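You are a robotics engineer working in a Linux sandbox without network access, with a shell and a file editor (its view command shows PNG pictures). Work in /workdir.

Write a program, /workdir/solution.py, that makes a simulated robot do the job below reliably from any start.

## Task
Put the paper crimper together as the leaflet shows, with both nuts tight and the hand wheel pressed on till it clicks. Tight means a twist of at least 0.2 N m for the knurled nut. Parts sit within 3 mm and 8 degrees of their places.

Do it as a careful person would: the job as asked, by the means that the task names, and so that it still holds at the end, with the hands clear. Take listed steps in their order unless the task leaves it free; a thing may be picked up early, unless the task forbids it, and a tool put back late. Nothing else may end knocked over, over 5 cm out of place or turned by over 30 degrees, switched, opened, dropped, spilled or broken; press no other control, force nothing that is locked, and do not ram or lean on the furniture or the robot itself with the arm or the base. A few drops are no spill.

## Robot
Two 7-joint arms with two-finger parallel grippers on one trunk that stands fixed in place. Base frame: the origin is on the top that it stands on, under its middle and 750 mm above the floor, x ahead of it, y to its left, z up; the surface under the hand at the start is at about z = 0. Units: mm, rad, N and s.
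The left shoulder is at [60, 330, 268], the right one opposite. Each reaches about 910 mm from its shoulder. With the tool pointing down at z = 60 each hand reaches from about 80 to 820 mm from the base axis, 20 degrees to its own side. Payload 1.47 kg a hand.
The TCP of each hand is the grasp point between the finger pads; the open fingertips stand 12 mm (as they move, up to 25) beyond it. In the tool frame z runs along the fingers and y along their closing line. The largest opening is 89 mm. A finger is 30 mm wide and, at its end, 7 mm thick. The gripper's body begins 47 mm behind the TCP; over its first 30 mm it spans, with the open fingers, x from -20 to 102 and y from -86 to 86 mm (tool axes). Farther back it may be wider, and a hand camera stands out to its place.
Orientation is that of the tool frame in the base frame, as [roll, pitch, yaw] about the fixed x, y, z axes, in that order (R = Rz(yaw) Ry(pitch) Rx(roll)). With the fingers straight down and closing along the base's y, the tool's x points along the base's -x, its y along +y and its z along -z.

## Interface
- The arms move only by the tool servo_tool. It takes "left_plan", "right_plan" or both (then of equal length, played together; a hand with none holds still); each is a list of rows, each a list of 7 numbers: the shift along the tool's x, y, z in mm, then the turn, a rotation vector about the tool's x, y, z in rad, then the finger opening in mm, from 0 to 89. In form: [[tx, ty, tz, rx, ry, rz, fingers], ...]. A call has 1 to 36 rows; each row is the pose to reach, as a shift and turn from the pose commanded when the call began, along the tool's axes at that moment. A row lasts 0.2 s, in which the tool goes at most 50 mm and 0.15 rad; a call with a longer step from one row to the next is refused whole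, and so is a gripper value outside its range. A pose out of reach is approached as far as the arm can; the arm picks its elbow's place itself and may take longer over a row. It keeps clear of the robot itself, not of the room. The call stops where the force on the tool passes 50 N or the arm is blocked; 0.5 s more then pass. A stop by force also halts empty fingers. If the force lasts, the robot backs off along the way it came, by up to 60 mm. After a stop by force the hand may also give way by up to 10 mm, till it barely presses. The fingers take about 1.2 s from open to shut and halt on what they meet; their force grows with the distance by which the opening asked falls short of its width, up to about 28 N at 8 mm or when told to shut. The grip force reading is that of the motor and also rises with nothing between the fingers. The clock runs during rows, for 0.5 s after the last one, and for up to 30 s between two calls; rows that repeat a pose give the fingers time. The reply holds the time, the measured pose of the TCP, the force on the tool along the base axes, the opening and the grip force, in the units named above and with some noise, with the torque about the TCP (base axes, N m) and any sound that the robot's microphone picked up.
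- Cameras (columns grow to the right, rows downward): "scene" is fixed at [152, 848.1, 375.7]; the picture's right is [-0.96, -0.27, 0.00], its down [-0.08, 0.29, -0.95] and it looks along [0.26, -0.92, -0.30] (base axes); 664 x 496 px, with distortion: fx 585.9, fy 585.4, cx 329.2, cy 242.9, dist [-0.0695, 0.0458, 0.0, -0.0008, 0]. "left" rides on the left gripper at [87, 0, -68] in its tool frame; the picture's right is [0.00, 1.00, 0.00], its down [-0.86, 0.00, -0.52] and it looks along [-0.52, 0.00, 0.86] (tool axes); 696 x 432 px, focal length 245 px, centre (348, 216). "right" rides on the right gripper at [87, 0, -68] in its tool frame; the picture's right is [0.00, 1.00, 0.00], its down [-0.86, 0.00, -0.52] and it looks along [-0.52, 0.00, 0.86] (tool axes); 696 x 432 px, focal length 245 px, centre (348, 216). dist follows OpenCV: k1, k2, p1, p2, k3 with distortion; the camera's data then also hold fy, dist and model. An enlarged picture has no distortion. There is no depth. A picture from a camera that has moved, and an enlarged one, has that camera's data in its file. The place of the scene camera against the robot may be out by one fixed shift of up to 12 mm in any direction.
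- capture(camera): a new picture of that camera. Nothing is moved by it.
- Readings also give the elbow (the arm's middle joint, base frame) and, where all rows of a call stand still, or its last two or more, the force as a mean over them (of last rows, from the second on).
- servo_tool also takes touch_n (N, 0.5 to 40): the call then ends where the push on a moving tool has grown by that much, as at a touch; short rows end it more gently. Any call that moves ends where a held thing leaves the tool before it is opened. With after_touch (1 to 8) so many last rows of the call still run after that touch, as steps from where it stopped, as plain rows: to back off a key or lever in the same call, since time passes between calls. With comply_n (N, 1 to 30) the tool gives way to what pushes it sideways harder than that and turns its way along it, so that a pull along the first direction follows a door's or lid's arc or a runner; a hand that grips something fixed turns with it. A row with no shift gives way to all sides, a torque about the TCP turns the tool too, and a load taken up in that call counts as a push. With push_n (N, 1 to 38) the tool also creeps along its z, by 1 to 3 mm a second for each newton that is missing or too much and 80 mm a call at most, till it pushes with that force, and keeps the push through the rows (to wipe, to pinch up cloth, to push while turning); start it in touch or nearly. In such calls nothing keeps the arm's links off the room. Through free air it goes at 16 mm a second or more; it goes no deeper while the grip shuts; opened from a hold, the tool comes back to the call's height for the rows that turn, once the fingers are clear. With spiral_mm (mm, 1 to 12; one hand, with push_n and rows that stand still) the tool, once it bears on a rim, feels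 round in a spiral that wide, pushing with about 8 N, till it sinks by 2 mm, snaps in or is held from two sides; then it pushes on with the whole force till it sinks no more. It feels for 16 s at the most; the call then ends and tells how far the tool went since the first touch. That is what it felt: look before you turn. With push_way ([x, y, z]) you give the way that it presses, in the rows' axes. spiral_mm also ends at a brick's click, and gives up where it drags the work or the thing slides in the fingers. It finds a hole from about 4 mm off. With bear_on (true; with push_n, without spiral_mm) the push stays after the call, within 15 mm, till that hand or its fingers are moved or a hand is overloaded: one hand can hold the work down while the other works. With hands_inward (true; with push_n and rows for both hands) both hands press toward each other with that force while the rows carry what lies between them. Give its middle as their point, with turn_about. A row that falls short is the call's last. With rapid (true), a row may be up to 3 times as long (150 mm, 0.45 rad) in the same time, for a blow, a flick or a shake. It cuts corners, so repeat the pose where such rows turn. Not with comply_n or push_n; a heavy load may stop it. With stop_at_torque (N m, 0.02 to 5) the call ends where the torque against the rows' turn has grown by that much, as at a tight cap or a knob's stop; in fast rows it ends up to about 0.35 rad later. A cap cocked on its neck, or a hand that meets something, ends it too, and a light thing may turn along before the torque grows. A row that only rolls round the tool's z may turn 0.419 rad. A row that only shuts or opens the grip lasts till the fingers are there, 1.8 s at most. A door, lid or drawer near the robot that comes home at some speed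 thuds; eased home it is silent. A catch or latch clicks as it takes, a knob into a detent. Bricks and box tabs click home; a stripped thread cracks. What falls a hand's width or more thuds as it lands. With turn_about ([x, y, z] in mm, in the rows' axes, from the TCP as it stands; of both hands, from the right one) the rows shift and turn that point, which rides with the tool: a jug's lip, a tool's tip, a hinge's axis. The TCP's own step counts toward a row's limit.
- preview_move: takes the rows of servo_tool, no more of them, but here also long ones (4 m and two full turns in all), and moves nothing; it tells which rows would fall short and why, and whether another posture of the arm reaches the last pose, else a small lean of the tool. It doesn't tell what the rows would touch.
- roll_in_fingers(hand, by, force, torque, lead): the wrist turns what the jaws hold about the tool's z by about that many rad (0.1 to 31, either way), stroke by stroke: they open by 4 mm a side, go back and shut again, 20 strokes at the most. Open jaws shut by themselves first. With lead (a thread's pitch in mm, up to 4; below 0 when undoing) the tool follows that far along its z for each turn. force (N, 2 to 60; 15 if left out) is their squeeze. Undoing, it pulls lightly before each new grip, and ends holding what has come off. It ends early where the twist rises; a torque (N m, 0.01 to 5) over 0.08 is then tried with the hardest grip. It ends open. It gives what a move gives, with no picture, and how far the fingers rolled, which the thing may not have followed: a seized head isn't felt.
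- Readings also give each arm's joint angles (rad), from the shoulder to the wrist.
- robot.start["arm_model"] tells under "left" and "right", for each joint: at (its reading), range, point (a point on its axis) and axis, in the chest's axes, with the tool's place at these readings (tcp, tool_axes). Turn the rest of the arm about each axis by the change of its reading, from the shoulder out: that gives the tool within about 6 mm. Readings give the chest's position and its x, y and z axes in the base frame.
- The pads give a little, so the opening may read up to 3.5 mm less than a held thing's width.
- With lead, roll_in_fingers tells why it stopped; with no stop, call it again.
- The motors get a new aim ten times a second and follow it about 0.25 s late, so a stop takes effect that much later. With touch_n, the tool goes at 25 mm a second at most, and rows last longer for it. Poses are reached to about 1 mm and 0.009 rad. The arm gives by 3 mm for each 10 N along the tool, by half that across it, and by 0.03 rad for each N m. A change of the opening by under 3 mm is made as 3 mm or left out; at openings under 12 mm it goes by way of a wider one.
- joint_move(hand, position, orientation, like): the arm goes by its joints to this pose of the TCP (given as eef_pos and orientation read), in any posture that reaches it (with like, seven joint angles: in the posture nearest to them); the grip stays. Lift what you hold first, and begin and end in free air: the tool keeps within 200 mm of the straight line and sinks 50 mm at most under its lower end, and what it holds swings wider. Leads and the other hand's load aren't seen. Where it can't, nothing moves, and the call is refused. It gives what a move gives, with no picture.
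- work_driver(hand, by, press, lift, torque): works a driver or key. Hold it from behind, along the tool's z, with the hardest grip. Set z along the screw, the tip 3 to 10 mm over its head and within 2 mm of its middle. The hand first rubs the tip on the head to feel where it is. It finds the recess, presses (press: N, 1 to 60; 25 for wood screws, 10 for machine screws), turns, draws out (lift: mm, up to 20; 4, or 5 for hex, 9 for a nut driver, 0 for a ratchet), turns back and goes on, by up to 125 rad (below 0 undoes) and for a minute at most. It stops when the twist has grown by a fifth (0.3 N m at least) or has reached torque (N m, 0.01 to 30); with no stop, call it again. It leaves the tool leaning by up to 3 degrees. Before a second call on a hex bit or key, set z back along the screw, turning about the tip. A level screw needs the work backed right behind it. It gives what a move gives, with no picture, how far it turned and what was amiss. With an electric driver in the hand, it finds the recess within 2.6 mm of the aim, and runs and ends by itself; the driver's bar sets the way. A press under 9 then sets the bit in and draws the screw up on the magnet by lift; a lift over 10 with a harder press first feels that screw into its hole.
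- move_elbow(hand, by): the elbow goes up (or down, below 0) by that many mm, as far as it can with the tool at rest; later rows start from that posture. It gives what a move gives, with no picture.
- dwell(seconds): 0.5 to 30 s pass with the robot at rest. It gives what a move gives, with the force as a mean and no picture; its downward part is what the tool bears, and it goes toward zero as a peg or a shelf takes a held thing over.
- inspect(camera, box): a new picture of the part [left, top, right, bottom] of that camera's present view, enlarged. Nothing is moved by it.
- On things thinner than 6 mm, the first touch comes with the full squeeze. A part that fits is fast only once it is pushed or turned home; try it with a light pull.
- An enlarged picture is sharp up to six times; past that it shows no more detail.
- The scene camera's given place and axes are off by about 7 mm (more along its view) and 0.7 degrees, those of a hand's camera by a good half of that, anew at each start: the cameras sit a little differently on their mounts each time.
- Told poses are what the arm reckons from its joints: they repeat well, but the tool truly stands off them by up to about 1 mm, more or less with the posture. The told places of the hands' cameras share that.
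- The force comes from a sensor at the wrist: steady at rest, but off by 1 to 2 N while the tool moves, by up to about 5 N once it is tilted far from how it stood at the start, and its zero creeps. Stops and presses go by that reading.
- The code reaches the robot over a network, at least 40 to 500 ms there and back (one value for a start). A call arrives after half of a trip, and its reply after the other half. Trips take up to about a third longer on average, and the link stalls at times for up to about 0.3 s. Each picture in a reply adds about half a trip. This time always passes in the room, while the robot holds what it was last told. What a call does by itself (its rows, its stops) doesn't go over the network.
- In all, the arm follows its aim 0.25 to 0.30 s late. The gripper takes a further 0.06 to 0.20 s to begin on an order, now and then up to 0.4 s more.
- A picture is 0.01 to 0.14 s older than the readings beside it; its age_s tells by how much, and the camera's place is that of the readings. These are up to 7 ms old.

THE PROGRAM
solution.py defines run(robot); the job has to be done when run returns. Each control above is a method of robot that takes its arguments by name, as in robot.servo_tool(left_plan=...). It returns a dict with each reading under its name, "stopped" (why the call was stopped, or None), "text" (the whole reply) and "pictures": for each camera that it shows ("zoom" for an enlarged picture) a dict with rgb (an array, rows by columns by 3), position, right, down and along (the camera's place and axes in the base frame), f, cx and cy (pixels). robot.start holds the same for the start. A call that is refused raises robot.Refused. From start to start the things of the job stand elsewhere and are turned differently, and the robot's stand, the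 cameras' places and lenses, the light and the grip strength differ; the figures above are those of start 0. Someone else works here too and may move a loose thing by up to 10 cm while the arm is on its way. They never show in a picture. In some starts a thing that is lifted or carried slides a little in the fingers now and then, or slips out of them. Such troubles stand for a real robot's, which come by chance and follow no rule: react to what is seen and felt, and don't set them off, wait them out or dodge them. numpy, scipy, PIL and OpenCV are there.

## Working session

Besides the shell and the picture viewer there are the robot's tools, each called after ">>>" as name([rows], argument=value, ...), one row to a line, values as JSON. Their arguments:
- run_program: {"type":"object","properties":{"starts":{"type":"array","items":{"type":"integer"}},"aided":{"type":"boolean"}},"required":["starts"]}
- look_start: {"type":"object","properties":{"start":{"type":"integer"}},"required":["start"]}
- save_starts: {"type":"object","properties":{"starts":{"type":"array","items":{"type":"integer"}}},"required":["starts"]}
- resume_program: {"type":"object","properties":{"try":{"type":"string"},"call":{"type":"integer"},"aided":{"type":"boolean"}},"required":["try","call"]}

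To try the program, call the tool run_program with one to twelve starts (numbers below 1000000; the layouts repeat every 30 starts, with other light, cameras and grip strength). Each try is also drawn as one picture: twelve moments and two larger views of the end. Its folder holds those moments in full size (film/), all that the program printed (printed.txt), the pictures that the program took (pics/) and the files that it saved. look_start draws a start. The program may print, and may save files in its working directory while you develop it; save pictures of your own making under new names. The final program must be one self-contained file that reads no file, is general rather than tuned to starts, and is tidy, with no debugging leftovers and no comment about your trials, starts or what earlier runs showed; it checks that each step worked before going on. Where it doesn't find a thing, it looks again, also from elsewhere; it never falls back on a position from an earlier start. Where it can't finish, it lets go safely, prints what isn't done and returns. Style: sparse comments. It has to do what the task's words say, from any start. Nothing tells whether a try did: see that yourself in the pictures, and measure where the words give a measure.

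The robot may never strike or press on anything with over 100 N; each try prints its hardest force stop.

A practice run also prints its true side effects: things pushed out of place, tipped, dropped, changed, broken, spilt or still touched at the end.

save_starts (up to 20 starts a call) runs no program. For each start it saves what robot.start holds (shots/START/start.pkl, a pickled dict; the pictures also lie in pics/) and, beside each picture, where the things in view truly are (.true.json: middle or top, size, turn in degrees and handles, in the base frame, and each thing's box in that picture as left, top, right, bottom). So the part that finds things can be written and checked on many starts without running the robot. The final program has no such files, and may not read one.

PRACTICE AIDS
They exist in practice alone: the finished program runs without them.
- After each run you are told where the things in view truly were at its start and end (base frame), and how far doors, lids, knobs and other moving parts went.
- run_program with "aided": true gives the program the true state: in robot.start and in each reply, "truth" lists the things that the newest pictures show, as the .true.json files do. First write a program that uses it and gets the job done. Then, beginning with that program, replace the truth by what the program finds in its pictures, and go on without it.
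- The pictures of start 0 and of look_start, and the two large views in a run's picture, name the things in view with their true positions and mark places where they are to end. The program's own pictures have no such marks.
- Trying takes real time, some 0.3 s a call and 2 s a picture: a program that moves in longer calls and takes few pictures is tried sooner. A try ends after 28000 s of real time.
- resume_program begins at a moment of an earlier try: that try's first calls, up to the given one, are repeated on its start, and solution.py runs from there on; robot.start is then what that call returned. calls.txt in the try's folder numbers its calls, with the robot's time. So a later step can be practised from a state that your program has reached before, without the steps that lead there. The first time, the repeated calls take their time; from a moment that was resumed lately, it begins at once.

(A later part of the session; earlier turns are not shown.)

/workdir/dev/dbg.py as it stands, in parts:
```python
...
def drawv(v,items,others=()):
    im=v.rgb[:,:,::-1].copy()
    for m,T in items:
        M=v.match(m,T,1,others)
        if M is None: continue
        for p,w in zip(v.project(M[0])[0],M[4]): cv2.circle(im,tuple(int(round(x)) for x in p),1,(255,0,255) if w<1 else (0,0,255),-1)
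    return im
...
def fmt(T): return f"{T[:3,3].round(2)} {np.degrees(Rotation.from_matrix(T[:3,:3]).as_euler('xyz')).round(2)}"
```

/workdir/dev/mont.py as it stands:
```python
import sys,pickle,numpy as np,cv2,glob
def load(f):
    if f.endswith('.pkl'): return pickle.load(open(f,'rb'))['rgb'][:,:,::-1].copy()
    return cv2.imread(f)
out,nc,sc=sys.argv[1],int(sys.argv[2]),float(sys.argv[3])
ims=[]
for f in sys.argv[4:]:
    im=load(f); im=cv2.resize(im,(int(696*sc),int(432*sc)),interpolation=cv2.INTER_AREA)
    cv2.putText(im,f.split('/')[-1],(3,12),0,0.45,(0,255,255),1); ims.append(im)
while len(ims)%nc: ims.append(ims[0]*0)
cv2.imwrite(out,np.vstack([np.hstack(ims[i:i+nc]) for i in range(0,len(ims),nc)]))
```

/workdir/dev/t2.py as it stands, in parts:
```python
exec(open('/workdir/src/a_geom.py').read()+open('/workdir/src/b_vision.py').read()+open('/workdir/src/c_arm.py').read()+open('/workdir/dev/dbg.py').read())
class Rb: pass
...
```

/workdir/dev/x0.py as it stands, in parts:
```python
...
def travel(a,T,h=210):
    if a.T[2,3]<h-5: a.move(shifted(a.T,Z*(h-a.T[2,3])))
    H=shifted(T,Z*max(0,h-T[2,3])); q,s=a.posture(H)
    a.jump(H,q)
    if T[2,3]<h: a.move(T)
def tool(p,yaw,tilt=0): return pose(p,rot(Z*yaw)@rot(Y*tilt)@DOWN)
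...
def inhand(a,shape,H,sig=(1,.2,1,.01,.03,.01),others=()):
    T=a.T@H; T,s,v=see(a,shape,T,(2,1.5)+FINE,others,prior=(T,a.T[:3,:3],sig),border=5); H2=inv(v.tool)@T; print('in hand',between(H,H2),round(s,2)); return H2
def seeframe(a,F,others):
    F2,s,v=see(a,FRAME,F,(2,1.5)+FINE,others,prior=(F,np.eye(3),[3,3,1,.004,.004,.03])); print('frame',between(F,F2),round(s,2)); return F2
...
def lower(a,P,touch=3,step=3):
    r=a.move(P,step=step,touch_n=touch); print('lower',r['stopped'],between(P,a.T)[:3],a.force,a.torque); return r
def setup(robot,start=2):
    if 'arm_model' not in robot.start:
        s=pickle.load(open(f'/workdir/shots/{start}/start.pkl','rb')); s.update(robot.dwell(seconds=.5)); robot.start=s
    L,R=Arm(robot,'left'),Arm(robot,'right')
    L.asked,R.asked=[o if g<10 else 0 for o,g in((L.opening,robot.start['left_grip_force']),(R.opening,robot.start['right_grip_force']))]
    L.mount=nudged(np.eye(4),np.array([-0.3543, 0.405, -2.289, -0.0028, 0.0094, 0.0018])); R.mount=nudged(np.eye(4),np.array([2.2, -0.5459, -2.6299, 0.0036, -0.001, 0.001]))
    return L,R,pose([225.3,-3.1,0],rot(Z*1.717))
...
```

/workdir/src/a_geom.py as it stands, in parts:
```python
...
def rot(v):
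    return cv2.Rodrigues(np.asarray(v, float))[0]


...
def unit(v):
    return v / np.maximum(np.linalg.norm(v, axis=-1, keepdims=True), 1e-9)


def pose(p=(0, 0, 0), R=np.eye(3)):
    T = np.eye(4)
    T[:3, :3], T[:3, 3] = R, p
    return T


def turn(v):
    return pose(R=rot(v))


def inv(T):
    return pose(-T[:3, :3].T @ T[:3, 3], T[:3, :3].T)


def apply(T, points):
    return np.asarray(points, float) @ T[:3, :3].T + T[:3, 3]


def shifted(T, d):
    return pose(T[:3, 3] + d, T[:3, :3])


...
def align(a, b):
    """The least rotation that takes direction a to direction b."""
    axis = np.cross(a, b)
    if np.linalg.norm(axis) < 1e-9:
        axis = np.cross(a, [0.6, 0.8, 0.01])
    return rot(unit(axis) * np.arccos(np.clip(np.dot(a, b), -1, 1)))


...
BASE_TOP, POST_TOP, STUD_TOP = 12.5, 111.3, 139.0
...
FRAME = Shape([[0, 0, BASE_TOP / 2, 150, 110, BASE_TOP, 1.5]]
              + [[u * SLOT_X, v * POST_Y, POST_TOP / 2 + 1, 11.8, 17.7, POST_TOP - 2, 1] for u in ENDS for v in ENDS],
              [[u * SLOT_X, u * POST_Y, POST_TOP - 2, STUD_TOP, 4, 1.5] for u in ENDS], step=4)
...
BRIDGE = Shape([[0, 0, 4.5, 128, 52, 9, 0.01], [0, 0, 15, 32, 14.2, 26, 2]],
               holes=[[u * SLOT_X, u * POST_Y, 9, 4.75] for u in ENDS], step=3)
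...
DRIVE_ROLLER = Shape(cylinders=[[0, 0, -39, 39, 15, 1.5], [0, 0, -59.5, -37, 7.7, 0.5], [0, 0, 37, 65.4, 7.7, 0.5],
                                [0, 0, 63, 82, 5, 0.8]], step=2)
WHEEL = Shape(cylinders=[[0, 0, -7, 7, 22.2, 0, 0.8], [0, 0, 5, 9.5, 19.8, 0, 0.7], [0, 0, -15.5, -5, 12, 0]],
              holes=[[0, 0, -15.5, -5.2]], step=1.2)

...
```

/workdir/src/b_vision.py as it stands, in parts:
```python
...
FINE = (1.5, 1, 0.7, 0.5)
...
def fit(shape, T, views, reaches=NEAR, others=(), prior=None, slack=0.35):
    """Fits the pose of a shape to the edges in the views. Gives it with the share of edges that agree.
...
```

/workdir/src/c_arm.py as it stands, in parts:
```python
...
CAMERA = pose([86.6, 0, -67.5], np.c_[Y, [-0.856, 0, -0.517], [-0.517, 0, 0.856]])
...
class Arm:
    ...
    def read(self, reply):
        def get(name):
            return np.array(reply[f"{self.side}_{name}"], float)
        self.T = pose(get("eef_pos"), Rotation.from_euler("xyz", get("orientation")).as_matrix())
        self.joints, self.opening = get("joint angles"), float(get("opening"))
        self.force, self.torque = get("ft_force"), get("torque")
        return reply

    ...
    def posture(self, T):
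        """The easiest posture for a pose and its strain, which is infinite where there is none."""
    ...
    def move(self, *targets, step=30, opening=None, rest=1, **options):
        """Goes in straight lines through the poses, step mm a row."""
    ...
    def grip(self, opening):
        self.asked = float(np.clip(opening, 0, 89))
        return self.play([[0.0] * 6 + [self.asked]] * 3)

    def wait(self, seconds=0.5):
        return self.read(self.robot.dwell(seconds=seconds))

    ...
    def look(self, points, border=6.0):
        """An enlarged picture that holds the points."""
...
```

View /workdir/pics/m1.png

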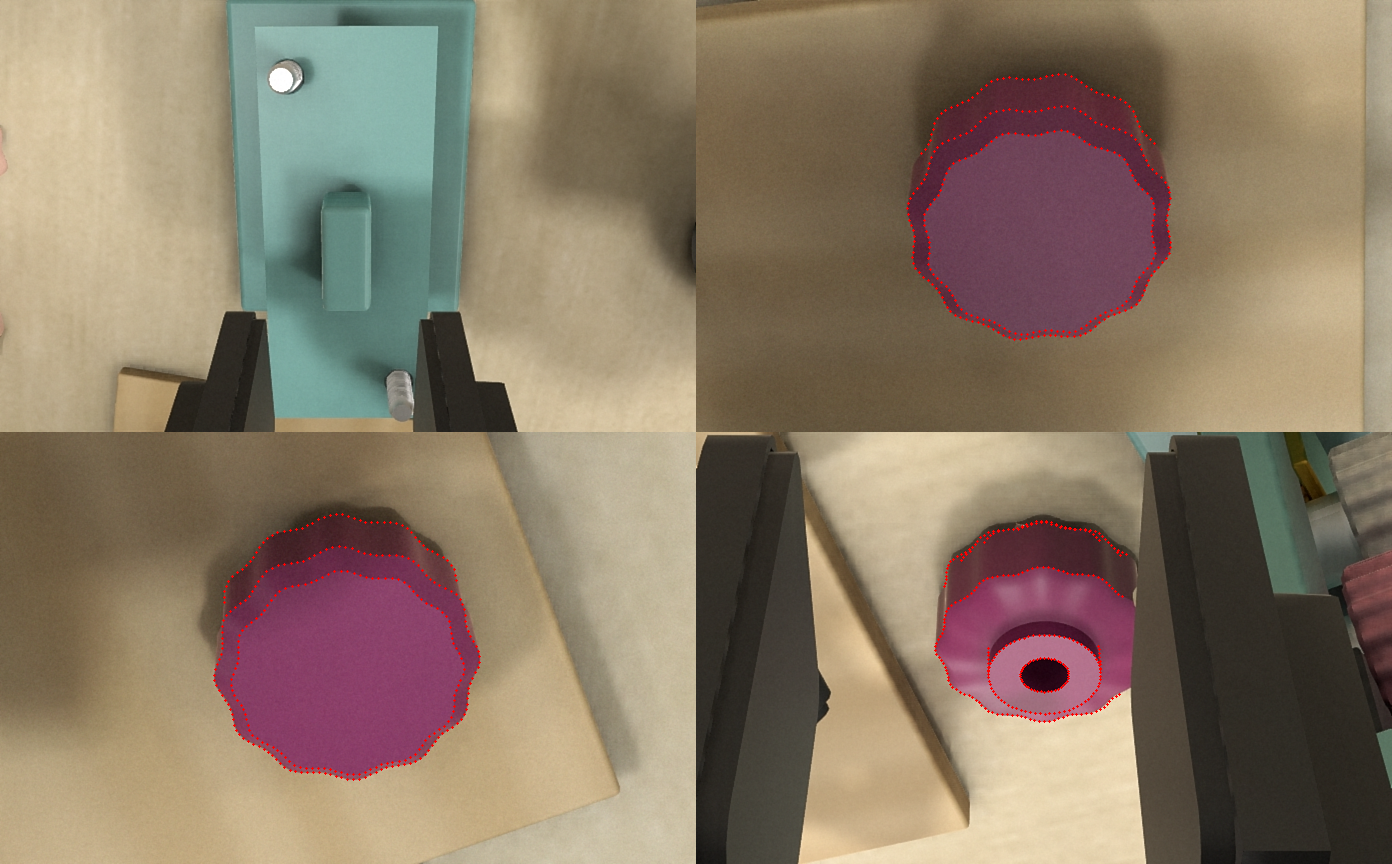

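```bash
cd /workdir; python - <<'E'
s=open('src/a_geom.py').read()
s=s.replace("[0, 0, -7, 7, 22.2, 0, 0.8], [0, 0, 5, 9.5, 19.8, 0, 0.7]","[0, 0, -7.6, 6.4, 23, 0, 0.65], [0, 0, 5, 9.5, 20, 0, 0.55]").replace("-15.5, -5.2]","-15.5, -5.1]")
open('src/a_geom.py','w').write(s)
E
cat > dev/e1.py <<'E'
def run(robot):
    L,R,F=setup(robot)
    travel(R,tool([250,-450,300],3.14-.5))
    W=pose([295,189,23.7],rot(Z*np.radians(10.6))); T=pose(W[:3,3])
    G=tool([0,0,0],0,.95)@pose([0,0,-20])
    P=T@G
    travel(L,P@pose([0,0,-60]),150); L.grip(62); lower(L,P,6,8); L.grip(0); print('gripped',L.opening,L.force)
    H=inv(L.T)@T; H2=inv(L.T)@W; L.move(shifted(P,Z*60),step=10); L.wait(); print(L.force)
    H2=inhand(L,WHEEL,H2,(1.5,.5,1.5,.02,.03,.02)); H2=inhand(L,WHEEL,H2,(1.5,.5,1.5,.02,.03,.02))
    def spun(H2): return pose(H2[:3,3],align(H[:3,2],H2[:3,2])@H[:3,:3])
    def atw(x,k,z=0): return F@pose([x,0,47.5+z],np.c_[Z,-Y,X])@turn(Z*k)@inv(spun(H2))
    k=max((0,np.pi),key=lambda k:-atw(120,k)[2,2]); k=min((k,k+.3,k-.3),key=lambda k:L.posture(atw(110,k))[1])
    travel(L,atw(125,k,50),200); H2=inhand(L,WHEEL,H2,(1.5,.5,1.5,.02,.03,.02))
    B=(BRIDGE,F@pose([0,0,POST_TOP])); F=seeframe(L,F,[(WHEEL,L.T@H2),B])
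    D=F@pose([0,0,47.5],np.c_[Y,Z,X]); v=L.look(apply(D,[0,0,75]),20); o=[(WHEEL,L.T@H2),(FRAME,F)]
    D,s=fit(DRIVE_ROLLER,D,[v],(2,1.5)+FINE,o,prior=(D,F[:3,:3],[1,1,1,.01,.01,.01])); cv2.imwrite('w1.png',drawv(v,[(DRIVE_ROLLER,D)],o)); print('stub',apply(inv(F)@D,[0,0,82]),s)
    off=apply(inv(F)@D,[0,0,82])-[82,0,47.5]; F=F@pose([0,off[1],off[2]])
    L.move(atw(105,k,0),step=10)
    c=apply(F,[95,0,48]); R.grip(89)
    P=min([tool(c+[dx,-40,130],a,t) for dx in(120,160) for a in np.arange(0,6.3,.4) for t in(0,.4)],key=lambda P:R.posture(P)[1]*.1-unit(c-apply(P,CAMERA[:3,3]))@(P@CAMERA)[:3,2])
    travel(R,P,260); v=R.look(apply(F,[[40,0,48],[135,0,48]]),20); cv2.imwrite('w2.png',drawv(v,[(WHEEL,L.T@H2),(DRIVE_ROLLER,D)]))
    for x in range(100,70,-2):
        r=L.move(atw(x,k),rest=2); print(x,fmt(inv(F)@L.T@H2),F[:3,:3].T@L.force,L.torque,r['stopped'],[l for l in r['text'].split('\n') if 'sound' in l or 'click' in l],{k:r[k] for k in r if 'sound' in k or 'hear' in k})
        if x%4==0: R.look(apply(F,[[40,0,48],[135,0,48]]),20)
    print(r.keys())
    L.grip(62); L.move(L.aim@pose([0,0,-60])); R.look(apply(F,[[40,0,48],[135,0,48]]),20)
E
sh dev/mk
```

```text
(no output)
```

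>>> resume_program(try="runs/013_start2", call=330)

```text
start 2: the program ran to its end; ended at 499 s after 47 calls; force stops 2, the hardest at 58 N; side effects: none; picture: runs/019_start2/film.png
truly, at the start (base frame, mm): crimper frame middle [225.0, -3.0, 70.0], turned 98.0 degrees; bearing block middle [335.0, -212.0, 22.0], turned 141.0 degrees; pressure block middle [292.0, -144.0, 22.0], turned -64.0 degrees; bearing block middle [358.0, -419.0, 22.0], turned 160.0 degrees; pressure block middle [285.0, -375.0, 22.0], turned -149.0 degrees; drive roller middle [184.0, 304.0, 23.0], turned 179.0 degrees; top roller middle [274.0, 313.0, 23.0], turned 179.0 degrees; bridge plate middle [189.0, -227.0, 23.0], turned 160.0 degrees; knurled nut middle [186.0, -371.0, 19.0], turned -8.0 degrees; knurled nut middle [189.0, -420.0, 19.0], turned 166.0 degrees; hand wheel middle [293.0, 190.0, 22.0], turned -19.0 degrees; glue nozzle middle [480.0, -345.0, 169.0], turned to 120.0 degrees (shut 0.0, open 120.0); glue bottle collar middle [480.0, -345.0, 150.0], turned -128.0 degrees; wide three-petal cone middle [432.0, 96.0, 18.0], its own corners [[397.0, 130.0, 16.0], [405.0, 57.0, 9.0], [423.0, 57.0, 30.0], [458.0, 102.0, 3.0]], 49% lying open; leaflet middle [668.0, 180.0, 133.0], turned -90.0 degrees; narrow three-petal cone middle [429.0, 14.0, 27.0], its own corners [[403.0, 43.0, 2.0], [417.0, -24.0, 2.0], [454.0, -14.0, 2.0], [460.0, 41.0, 1.0]], 67% lying open
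truly, at the end (base frame, mm): crimper frame middle [225.0, -5.0, 70.0], turned 98.0 degrees; bearing block middle [233.0, -55.0, 27.0], turned 99.0 degrees; pressure block middle [232.0, -55.0, 97.0], turned -82.0 degrees; bearing block middle [218.0, 44.0, 27.0], turned -81.0 degrees; pressure block middle [218.0, 44.0, 97.0], turned -82.0 degrees; drive roller middle [224.0, 4.0, 48.0], turned -171.0 degrees; top roller middle [226.0, -7.0, 76.0], turned -171.0 degrees; bridge plate middle [225.0, -5.0, 125.0], turned -81.0 degrees; knurled nut middle [186.0, -371.0, 19.0], turned -8.0 degrees; knurled nut middle [189.0, -420.0, 19.0], turned 166.0 degrees; hand wheel middle [305.0, 184.0, 22.0], turned -12.0 degrees; paper snip middle [200.0, 89.0, 0.0], its own corners [[198.0, 90.0, 0.0], [200.0, 87.0, 0.0], [203.0, 88.0, 0.0], [201.0, 92.0, 0.0]], 100% lying open; narrow three-petal cone middle [429.0, 14.0, 27.0], its own corners [[403.0, 43.0, 2.0], [417.0, -24.0, 2.0], [454.0, -14.0, 2.0], [460.0, 41.0, 1.0]], 67% lying open; wide three-petal cone middle [432.0, 96.0, 18.0], its own corners [[397.0, 130.0, 16.0], [405.0, 57.0, 9.0], [423.0, 57.0, 30.0], [458.0, 102.0, 3.0]], 49% lying open; parts board middle [228.0, 279.0, 10.0], turned -91.0 degrees; wide two-petal cone middle [496.0, -36.0, 11.0], its own corners [[466.0, -28.0, 23.0], [486.0, -63.0, 1.0], [497.0, -70.0, 15.0], [514.0, -21.0, 4.0]], 47% lying open
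truly, parts that move: glue nozzle turns from 0 (shut) to 120 (open) degrees: 120 at the start, 120 to 120 on the way, 120 at the end
.4 -0.5  0.1]
in hand [ 1.52  1.05  1.15 -0.   -0.    0.  ] 0.03
in hand [ 1.22  1.11  0.86  0.   -0.    0.  ] 0.03
in hand [ 0.41 -1.09 -0.62  0.   -0.    0.  ] 0.13
frame [ 0.39 -0.85 -0.76  0.    0.    0.  ] 0.67
stub [81.73 -0.83 48.46] 0.8368396812108138
100 [100.22   0.12  47.49] [-90.83 -62.19 -89.34] [-0.19 -0.58 -0.4 ] [-0.05  0.06 -0.06] None [] {}
98 [98.   -0.56 47.5 ] [-90.83 -62.19 -89.34] [-0.47 -0.44 -0.5 ] [-0.02  0.05 -0.04] None [] {}
96 [95.94 -0.15 47.2 ] [-90.83 -62.19 -89.34] [-0.2  -0.68  0.1 ] [ 0.01  0.06 -0.05] None [] {}
94 [94.07  0.23 47.5 ] [-90.83 -62.19 -89.34] [-0.27 -0.46 -0.5 ] [-0.04  0.06 -0.04] None [] {}
92 [91.88 -0.25 47.61] [-90.83 -62.19 -89.34] [ 0.08 -0.82  0.2 ] [-0.01  0.04 -0.04] None [] {}
90 [90.77 -0.46 47.89] [-90.59 -62.17 -89.61] [ 3.75 -0.66  2.59] [-0.02  0.06 -0.05] None [] {}
88 [90.25 -0.64 48.09] [-90.52 -62.07 -89.74] [11.75 -0.65  7.28] [ 0.   0.1 -0.1] None [] {}
86 [89.55 -0.83 48.38] [-90.28 -62.04 -89.95] [14.82 -0.4   8.38] [ 0.03  0.11 -0.1 ] None [] {}
84 [88.31 -1.32 49.16] [-90.04 -62.02 -90.28] [21.32 -0.26 12.77] [ 0.05  0.15 -0.15] None [] {}
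82 [88.04 -1.45 49.24] [-89.68 -61.98 -90.65] [26.55 -0.43 15.16] [ 0.11  0.17 -0.19] None [] {}
80 [86.46 -1.87 49.73] [-89.64 -62.07 -90.57] [28.85 -0.68 17.25] [ 0.15  0.16 -0.18] None [] {}
78 [85.54 -1.77 50.86] [-89.84 -61.9  -90.45] [ 3.1  -0.26  4.4 ] [-0.03  0.08 -0.08] stopped in row 3 (left hand): the force on the tool passed its limit at 50 N (the readings are from after the stop); the commanded pose is now the measured one [] {}
76 [83.61 -1.94 50.54] [-89.83 -62.19 -90.68] [36.19 -0.36 26.24] [ 0.22  0.27 -0.33] None [] {}
74 [80.05 -3.18 53.03] [-90.7  -61.94 -89.84] [-0.3  -0.66  1.2 ] [-0.02  0.05 -0.06] stopped in row 3 (left hand): the force on the tool passed its limit at 58 N (the readings are from after the stop); the commanded pose is now the measured one [] {}
72 [80.05 -2.67 52.29] [-89.28 -62.28 -91.01] [34.97 -0.48 32.44] [ 0.26  0.37 -0.37] None [] {}
dict_keys(['stopped', 'text', 'time_s', 'left_eef_pos', 'left_orientation', 'left_ft_force', 'left_mean force', 'left_torque', 'left_opening', 'left_grip_force', 'left_joint angles', 'left_elbow', 'right_eef_pos', 'right_orientation', 'right_ft_force', 'right_mean force', 'right_torque', 'right_opening', 'right_grip_force', 'right_joint angles', 'right_elbow', "left joints allow a turn about the tool's z of", 'chest position', 'chest axes', 'stops so far', 'pictures'])
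```

```bash
cd /workdir; cd runs/019_start2; head -8 printed.txt; python ../../dev/mont.py ../../pics/m1.png 3 0.66 see02.png see03.png see04.png w1.png w2.png $(ls pics/*zoom.png | tail -7)
```

```text
lower None [-0.37  0.   -0.03] [-0.5 -0.6  0.5] [ 0.05 -0.07 -0.02]
gripped 44.8 [-0.4 -0.3  0.9]
[-0.4 -0.5  0.1]
in hand [ 1.52  1.05  1.15 -0.   -0.    0.  ] 0.03
in hand [ 1.22  1.11  0.86  0.   -0.    0.  ] 0.03
in hand [ 0.41 -1.09 -0.62  0.   -0.    0.  ] 0.13
frame [ 0.39 -0.85 -0.76  0.    0.    0.  ] 0.67
stub [81.73 -0.83 48.46] 0.8368396812108138
```

View /workdir/pics/m1.png

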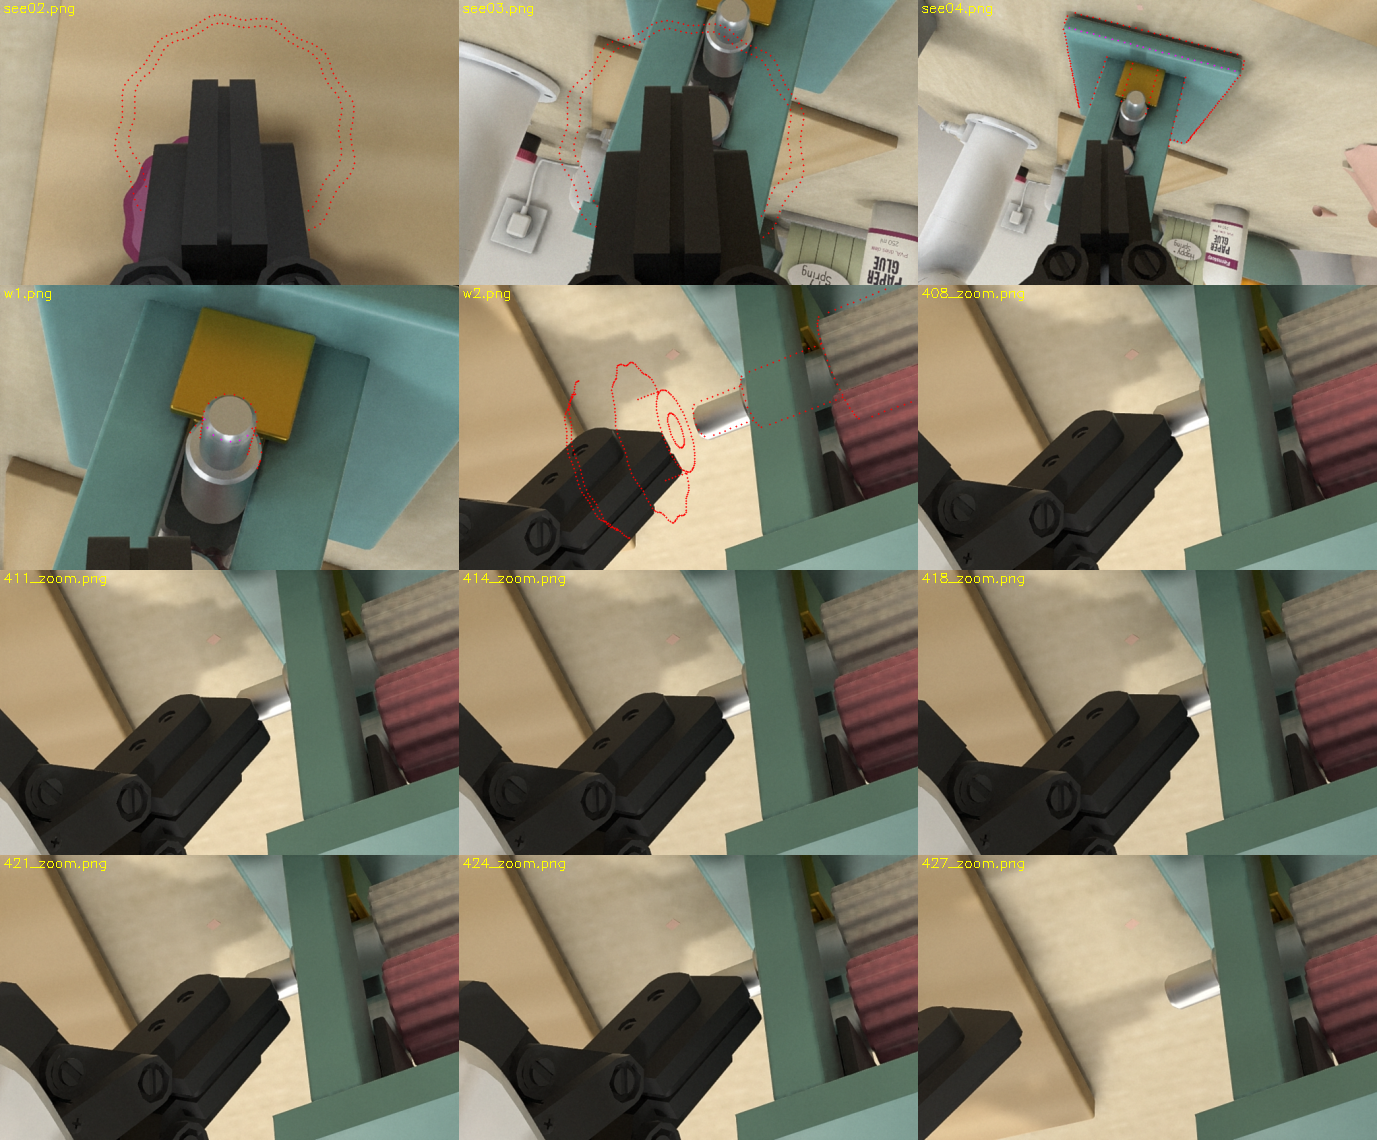

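```bash
cd /workdir; python - <<'E'
s=open('dev/e1.py').read()
s=s.replace("G=tool([0,0,0],0,.95)@pose([0,0,-20])","G=tool([0,0,0],0,.95)@pose([4,0,-15])")
s=s.replace("L.wait(); print(L.force)","L.wait(); print(L.force,L.opening); assert L.opening>40")
s=s.replace("        if x%4==0","        if r['stopped'] or np.linalg.norm(L.force)>36: break\n        if x%4==0")
s=s.replace("    print(r.keys())\n","")
open('dev/e1.py','w').write(s)
E
sh dev/mk
```

```text
(no output)
```

>>> resume_program(try="runs/013_start2", call=330)

```text
start 2: the program ran to its end; ended at 498 s after 47 calls; force stops 0; side effects: none; picture: runs/020_start2/film.png
truly, at the start (base frame, mm): crimper frame middle [225.0, -3.0, 70.0], turned 98.0 degrees; bearing block middle [335.0, -212.0, 22.0], turned 141.0 degrees; pressure block middle [292.0, -144.0, 22.0], turned -64.0 degrees; bearing block middle [358.0, -419.0, 22.0], turned 160.0 degrees; pressure block middle [285.0, -375.0, 22.0], turned -149.0 degrees; drive roller middle [184.0, 304.0, 23.0], turned 179.0 degrees; top roller middle [274.0, 313.0, 23.0], turned 179.0 degrees; bridge plate middle [189.0, -227.0, 23.0], turned 160.0 degrees; knurled nut middle [186.0, -371.0, 19.0], turned -8.0 degrees; knurled nut middle [189.0, -420.0, 19.0], turned 166.0 degrees; hand wheel middle [293.0, 190.0, 22.0], turned -19.0 degrees; glue nozzle middle [480.0, -345.0, 169.0], turned to 120.0 degrees (shut 0.0, open 120.0); glue bottle collar middle [480.0, -345.0, 150.0], turned -128.0 degrees; wide three-petal cone middle [432.0, 96.0, 18.0], its own corners [[397.0, 130.0, 16.0], [405.0, 57.0, 9.0], [423.0, 57.0, 30.0], [458.0, 102.0, 3.0]], 49% lying open; leaflet middle [668.0, 180.0, 133.0], turned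 -90.0 degrees; narrow three-petal cone middle [429.0, 14.0, 27.0], its own corners [[403.0, 43.0, 2.0], [417.0, -24.0, 2.0], [454.0, -14.0, 2.0], [460.0, 41.0, 1.0]], 67% lying open
truly, at the end (base frame, mm): crimper frame middle [228.0, -21.0, 70.0], turned 98.0 degrees; bearing block middle [235.0, -72.0, 27.0], turned 98.0 degrees; pressure block middle [235.0, -71.0, 97.0], turned -81.0 degrees; bearing block middle [221.0, 28.0, 27.0], turned -82.0 degrees; pressure block middle [220.0, 28.0, 97.0], turned -82.0 degrees; drive roller middle [226.0, -12.0, 48.0], turned -171.0 degrees; top roller middle [227.0, -20.0, 76.0], turned -171.0 degrees; bridge plate middle [228.0, -21.0, 125.0], turned -82.0 degrees; knurled nut middle [186.0, -371.0, 19.0], turned -8.0 degrees; knurled nut middle [189.0, -420.0, 19.0], turned 166.0 degrees; hand wheel middle [139.0, 117.0, 18.0], turned 85.0 degrees; paper snip middle [200.0, 89.0, 0.0], its own corners [[198.0, 90.0, 0.0], [200.0, 87.0, 0.0], [203.0, 88.0, 0.0], [201.0, 92.0, 0.0]], 100% lying open; narrow three-petal cone middle [429.0, 14.0, 27.0], its own corners [[403.0, 43.0, 2.0], [417.0, -24.0, 2.0], [454.0, -14.0, 2.0], [460.0, 41.0, 1.0]], 67% lying open; wide three-petal cone middle [432.0, 96.0, 18.0], its own corners [[397.0, 130.0, 16.0], [405.0, 57.0, 9.0], [423.0, 57.0, 30.0], [458.0, 102.0, 3.0]], 49% lying open; parts board middle [228.0, 279.0, 10.0], turned -91.0 degrees; wide two-petal cone middle [496.0, -36.0, 11.0], its own corners [[466.0, -28.0, 23.0], [486.0, -63.0, 1.0], [497.0, -70.0, 15.0], [514.0, -21.0, 4.0]], 47% lying open
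truly, parts that move: glue nozzle turns from 0 (shut) to 120 (open) degrees: 120 at the start, 120 to 120 on the way, 120 at the end
lower None [0.33 0.1  0.02] [-0.7 -0.6  0.4] [ 0.06 -0.07 -0.02]
gripped 44.8 [-0.6 -0.6  0.8]
[-0.7 -0.6 -0.3] 44.8
in hand [ 1.08 -0.    0.23  0.01  0.   -0.01] 0.85
in hand [ 0.02  0.01 -0.01  0.    0.   -0.  ] 0.85
in hand [ 0.74 -1.16 -1.03  0.   -0.   -0.  ] 0.11
frame [ 0.39 -0.9  -0.77  0.   -0.    0.  ] 0.63
stub [81.76 -0.95 48.35] 0.8151423745019295
100 [101.03  -0.23  46.7 ] [-88.9  -61.36 -90.97] [-0.03 -0.9  -0.2 ] [-0.04  0.09 -0.07] None [] {}
98 [98.74  0.01 46.81] [-88.9  -61.36 -90.97] [-0.1  -0.69 -0.3 ] [-0.05  0.08 -0.05] None [] {}
96 [97.4   0.34 46.49] [-88.66 -61.34 -91.29] [ 4.18 -0.42  0.89] [-0.04  0.06 -0.06] None [] {}
94 [97.11  0.22 46.47] [-88.24 -61.19 -91.72] [13.12  0.47  3.88] [ 0.    0.08 -0.11] None [] {}
92 [97.15  0.42 46.66] [-88.13 -61.18 -91.82] [22.26  0.72  7.16] [ 0.01  0.07 -0.13] None [] {}
90 [95.1   0.06 45.94] [-87.74 -60.99 -92.14] [19.38 -0.26  1.87] [ 0.15  0.08 -0.15] None [] {}
88 [93.8   0.15 45.95] [-87.76 -60.94 -92.09] [20.18 -0.28  2.97] [ 0.08  0.05 -0.1 ] None [] {}
86 [91.49  0.53 45.97] [-89.04 -60.79 -90.53] [20.68 -0.36  2.87] [ 0.11  0.08 -0.13] None [] {}
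84 [89.47  0.45 45.78] [-89.04 -60.79 -90.65] [20.55 -0.54  3.37] [ 0.12  0.09 -0.15] None [] {}
82 [87.71  0.19 45.77] [-89.02 -60.84 -90.63] [20.86 -0.49  3.07] [ 0.1   0.09 -0.13] None [] {}
80 [85.93  0.46 45.58] [-89.02 -60.84 -90.63] [21.01 -0.2   3.47] [ 0.1   0.07 -0.13] None [] {}
78 [83.85  0.78 45.79] [-89.04 -60.79 -90.65] [20.   -0.86  2.47] [ 0.11  0.11 -0.15] None [] {}
76 [80.9  -0.01 45.59] [-89.04 -60.79 -90.53] [18.13 -0.48  2.17] [ 0.08  0.07 -0.12] None [] {}
74 [79.72  0.26 45.09] [-89.04 -60.79 -90.53] [20.89 -0.29  3.97] [ 0.06  0.08 -0.12] None [] {}
72 [78.26  0.58 45.3 ] [-89.04 -60.79 -90.53] [22.73 -0.87  4.36] [ 0.04  0.09 -0.11] None [] {}
```

```bash
cd /workdir; cd runs/020_start2; head -8 printed.txt; python ../../dev/mont.py ../../pics/m1.png 3 0.66 see02.png see03.png w2.png $(ls pics/*zoom.png | tail -6)
```

```text
lower None [0.33 0.1  0.02] [-0.7 -0.6  0.4] [ 0.06 -0.07 -0.02]
gripped 44.8 [-0.6 -0.6  0.8]
[-0.7 -0.6 -0.3] 44.8
in hand [ 1.08 -0.    0.23  0.01  0.   -0.01] 0.85
in hand [ 0.02  0.01 -0.01  0.    0.   -0.  ] 0.85
in hand [ 0.74 -1.16 -1.03  0.   -0.   -0.  ] 0.11
frame [ 0.39 -0.9  -0.77  0.   -0.    0.  ] 0.63
stub [81.76 -0.95 48.35] 0.8151423745019295
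```

View /workdir/pics/m1.png

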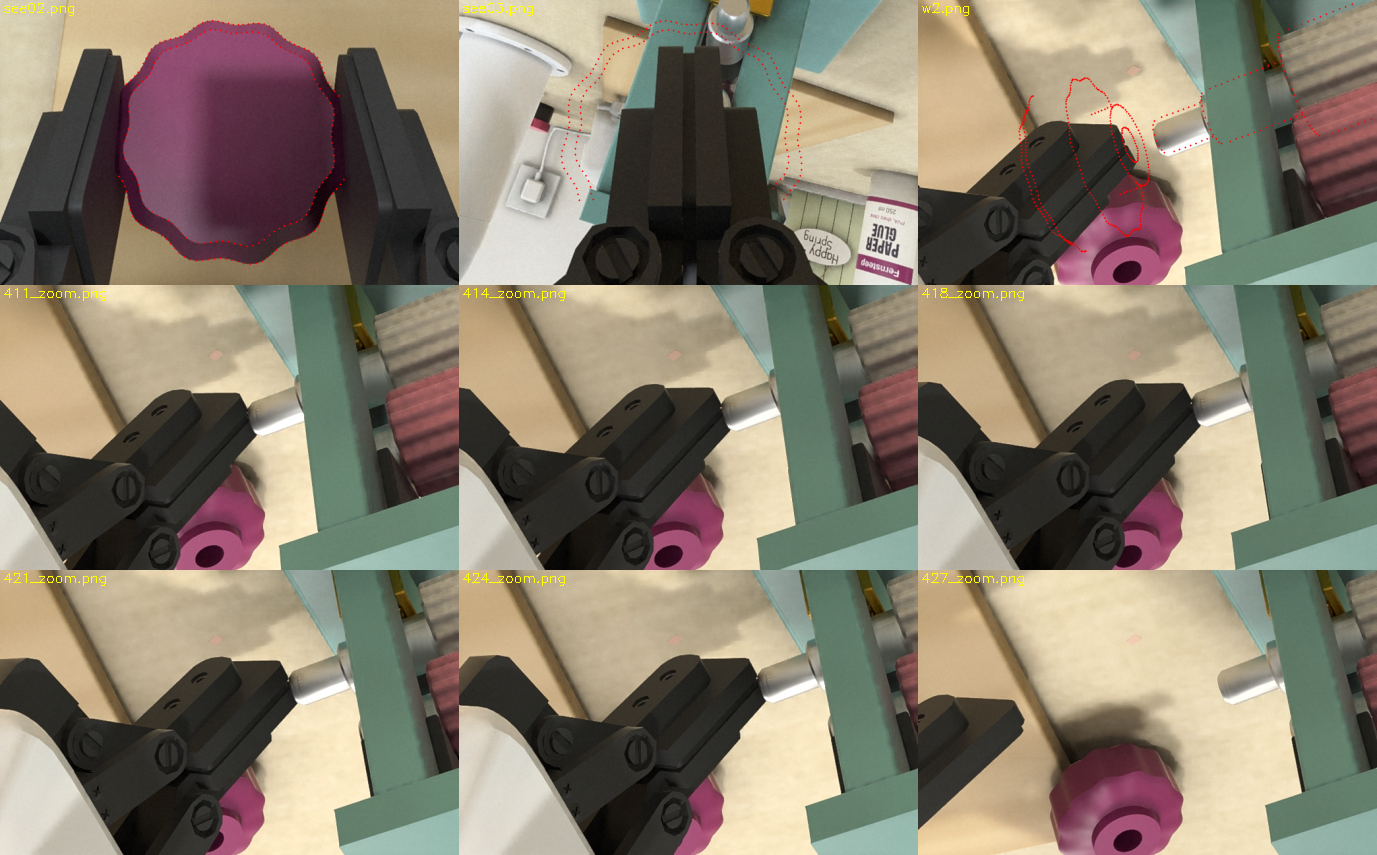

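View /workdir/runs/020_start2/film.png

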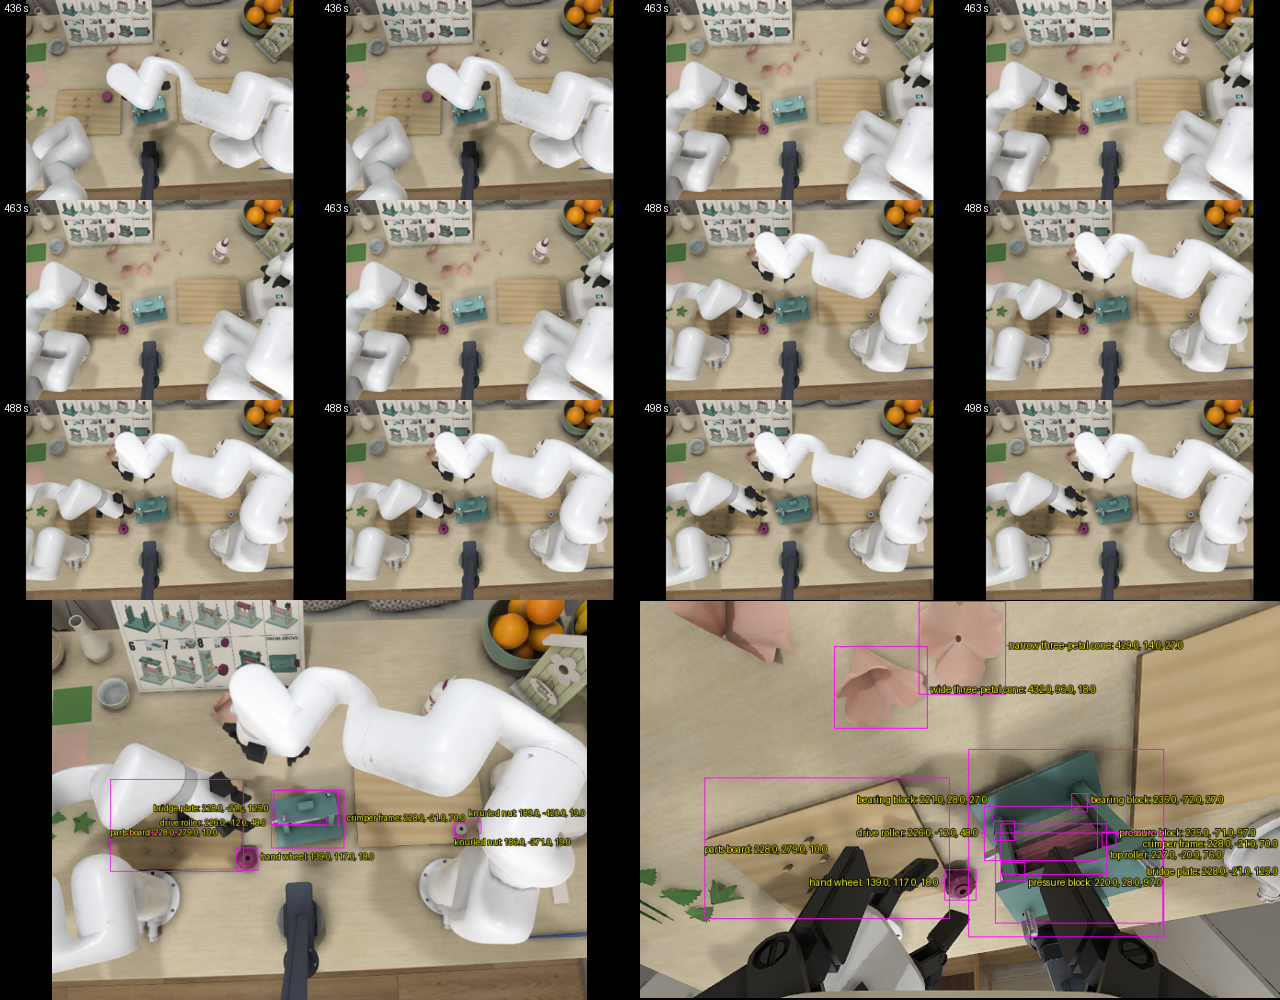

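```bash
cd /workdir; cat >> dev/x0.py <<'E'
class Spy:
    def __init__(s,r): s.r=r; s.start=r.start; s.Refused=r.Refused; s.n=0
    def __getattr__(s,name):
        f=getattr(s.r,name)
        def g(**k):
            r=f(**k); s.n+=1
            ex={k:v for k,v in r.items() if not k.startswith(('left','right','chest')) and k not in('text','time_s','pictures','truth','stops so far') and v}
            ex={k:(v[:110] if isinstance(v,str) else v) for k,v in ex.items()}
            if ex: print('   #',s.n,name,r.get('time_s'),ex,r.get('left_opening'),r.get('right_opening'))
            return r
        return g
E
sed -i 's/    L,R,F=setup(robot)/    robot=Spy(robot); L,R,F=setup(robot)/; s/    B=(BRIDGE/    assert L.opening>40\n    B=(BRIDGE/' dev/e1.py; sh dev/mk
```

```text
(no output)
```

>>> resume_program(try="runs/013_start2", call=330)

```text
start 2: the program ran to its end; ended at 498 s after 47 calls; force stops 0; side effects: none; picture: runs/021_start2/film.png
truly, at the start (base frame, mm): crimper frame middle [225.0, -3.0, 70.0], turned 98.0 degrees; bearing block middle [335.0, -212.0, 22.0], turned 141.0 degrees; pressure block middle [292.0, -144.0, 22.0], turned -64.0 degrees; bearing block middle [358.0, -419.0, 22.0], turned 160.0 degrees; pressure block middle [285.0, -375.0, 22.0], turned -149.0 degrees; drive roller middle [184.0, 304.0, 23.0], turned 179.0 degrees; top roller middle [274.0, 313.0, 23.0], turned 179.0 degrees; bridge plate middle [189.0, -227.0, 23.0], turned 160.0 degrees; knurled nut middle [186.0, -371.0, 19.0], turned -8.0 degrees; knurled nut middle [189.0, -420.0, 19.0], turned 166.0 degrees; hand wheel middle [293.0, 190.0, 22.0], turned -19.0 degrees; glue nozzle middle [480.0, -345.0, 169.0], turned to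 120.0 degrees (shut 0.0, open 120.0); glue bottle collar middle [480.0, -345.0, 150.0], turned -128.0 degrees; wide three-petal cone middle [432.0, 96.0, 18.0], its own corners [[397.0, 130.0, 16.0], [405.0, 57.0, 9.0], [423.0, 57.0, 30.0], [458.0, 102.0, 3.0]], 49% lying open; leaflet middle [668.0, 180.0, 133.0], turned -90.0 degrees; narrow three-petal cone middle [429.0, 14.0, 27.0], its own corners [[403.0, 43.0, 2.0], [417.0, -24.0, 2.0], [454.0, -14.0, 2.0], [460.0, 41.0, 1.0]], 67% lying open
truly, at the end (base frame, mm): crimper frame middle [225.0, -3.0, 70.0], turned 98.0 degrees; bearing block middle [233.0, -53.0, 27.0], turned 98.0 degrees; pressure block middle [232.0, -53.0, 97.0], turned -82.0 degrees; bearing block middle [218.0, 46.0, 27.0], turned -81.0 degrees; pressure block middle [218.0, 46.0, 97.0], turned -82.0 degrees; drive roller middle [224.0, 6.0, 48.0], turned -172.0 degrees; top roller middle [225.0, -4.0, 76.0], turned -172.0 degrees; bridge plate middle [225.0, -3.0, 125.0], turned -81.0 degrees; knurled nut middle [186.0, -371.0, 19.0], turned -8.0 degrees; knurled nut middle [189.0, -420.0, 19.0], turned 166.0 degrees; hand wheel middle [215.0, 73.0, 48.0], turned 9.0 degrees; narrow three-petal cone middle [429.0, 14.0, 27.0], its own corners [[403.0, 43.0, 2.0], [417.0, -24.0, 2.0], [454.0, -14.0, 2.0], [460.0, 41.0, 1.0]], 67% lying open; wide three-petal cone middle [432.0, 96.0, 18.0], its own corners [[397.0, 130.0, 16.0], [405.0, 57.0, 9.0], [423.0, 57.0, 30.0], [458.0, 102.0, 3.0]], 49% lying open; parts board middle [228.0, 279.0, 10.0], turned -91.0 degrees; wide two-petal cone middle [496.0, -36.0, 11.0], its own corners [[466.0, -28.0, 23.0], [486.0, -63.0, 1.0], [497.0, -70.0, 15.0], [514.0, -21.0, 4.0]], 47% lying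 open; flattened three-petal cone middle [509.0, 186.0, 12.0], its own corners [[501.0, 207.0, 1.0], [474.0, 158.0, 0.0], [560.0, 142.0, 5.0], [505.0, 208.0, 3.0]], 62% lying open
truly, parts that move: glue nozzle turns from 0 (shut) to 120 (open) degrees: 120 at the start, 120 to 120 on the way, 120 at the end
lower None [0.13 0.   0.52] [-0.7 -0.6  0.3] [ 0.06 -0.06 -0.03]
gripped 44.8 [-1.  -0.1  4.3]
[-0.5 -0.5  0. ] 44.8
in hand [ 1.08 -0.13  0.27  0.02  0.   -0.03] 0.84
in hand [1.76 1.31 0.07 0.   0.   0.  ] 0.3
in hand [-1.65 -1.35 -0.19  0.01 -0.01 -0.01] 0.87
frame [ 0.6  -0.56 -0.59  0.    0.    0.  ] 0.58
stub [81.74 -0.81 48.28] 0.8148103677856907
100 [99.66  0.28 48.01] [-89.26 -59.7  -90.4 ] [-0.1  -0.69 -0.8 ] [-0.06  0.08 -0.06] None [] {}
98 [97.97  0.51 47.71] [-89.26 -59.7  -90.29] [-0.27 -0.46 -0.4 ] [ 0.01  0.05 -0.04] None [] {}
96 [95.63  0.4  47.73] [-89.3  -59.61 -90.38] [ 0.19  1.29 -0.3 ] [-0.01  0.06 -0.09] None [] {}
94 [93.48  0.21 47.43] [-89.3  -59.61 -90.38] [ 0.47  2.46 -0.6 ] [-0.03  0.03 -0.08] None [] {}
92 [91.91  0.67 47.45] [-89.52 -59.63 -90.3 ] [ 1.18  2.45 -0.2 ] [-0.09  0.05 -0.09] None [] {}
90 [89.66  0.5  47.25] [-89.52 -59.63 -90.3 ] [0.33 2.18 0.5 ] [-0.02  0.08 -0.12] None [] {}
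88 [87.95  0.42 47.13] [-89.28 -59.66 -90.36] [1.09 2.57 0.3 ] [-0.07  0.1  -0.14] None [] {}
86 [85.91  0.46 47.36] [-89.52 -59.63 -90.3 ] [0.87 2.4  0.7 ] [-0.05  0.09 -0.13] None [] {}
84 [83.59  0.48 47.36] [-89.52 -59.63 -90.18] [0.77 2.41 0.2 ] [-0.05  0.11 -0.16] None [] {}
82 [82.11  0.73 47.36] [-89.54 -59.59 -90.26] [2.13 2.71 0.6 ] [-0.09  0.08 -0.15] None [] {}
80 [81.72  0.72 47.35] [-89.34 -59.52 -90.52] [9.25 2.35 2.39] [-0.12  0.11 -0.25] None [] {}
   # 39 servo_tool 490.5 {'heard': 'snap'} 44.8 88.8
78 [80.8   1.21 47.14] [-89.23 -59.5  -90.84] [14.56  1.96  4.49] [-0.11  0.1  -0.3 ] None [] {'heard': 'snap'}
76 [80.64  1.21 47.09] [-88.77 -59.5  -91.09] [20.31  3.22  6.48] [-0.05  0.1  -0.27] None [] {}
74 [79.65  0.96 46.82] [-88.15 -59.58 -91.64] [24.35  2.51  7.88] [ 0.09  0.12 -0.28] None [] {}
72 [77.5   0.88 46.83] [-88.19 -59.48 -91.55] [23.19  2.18  7.18] [ 0.1   0.11 -0.25] None [] {}
```

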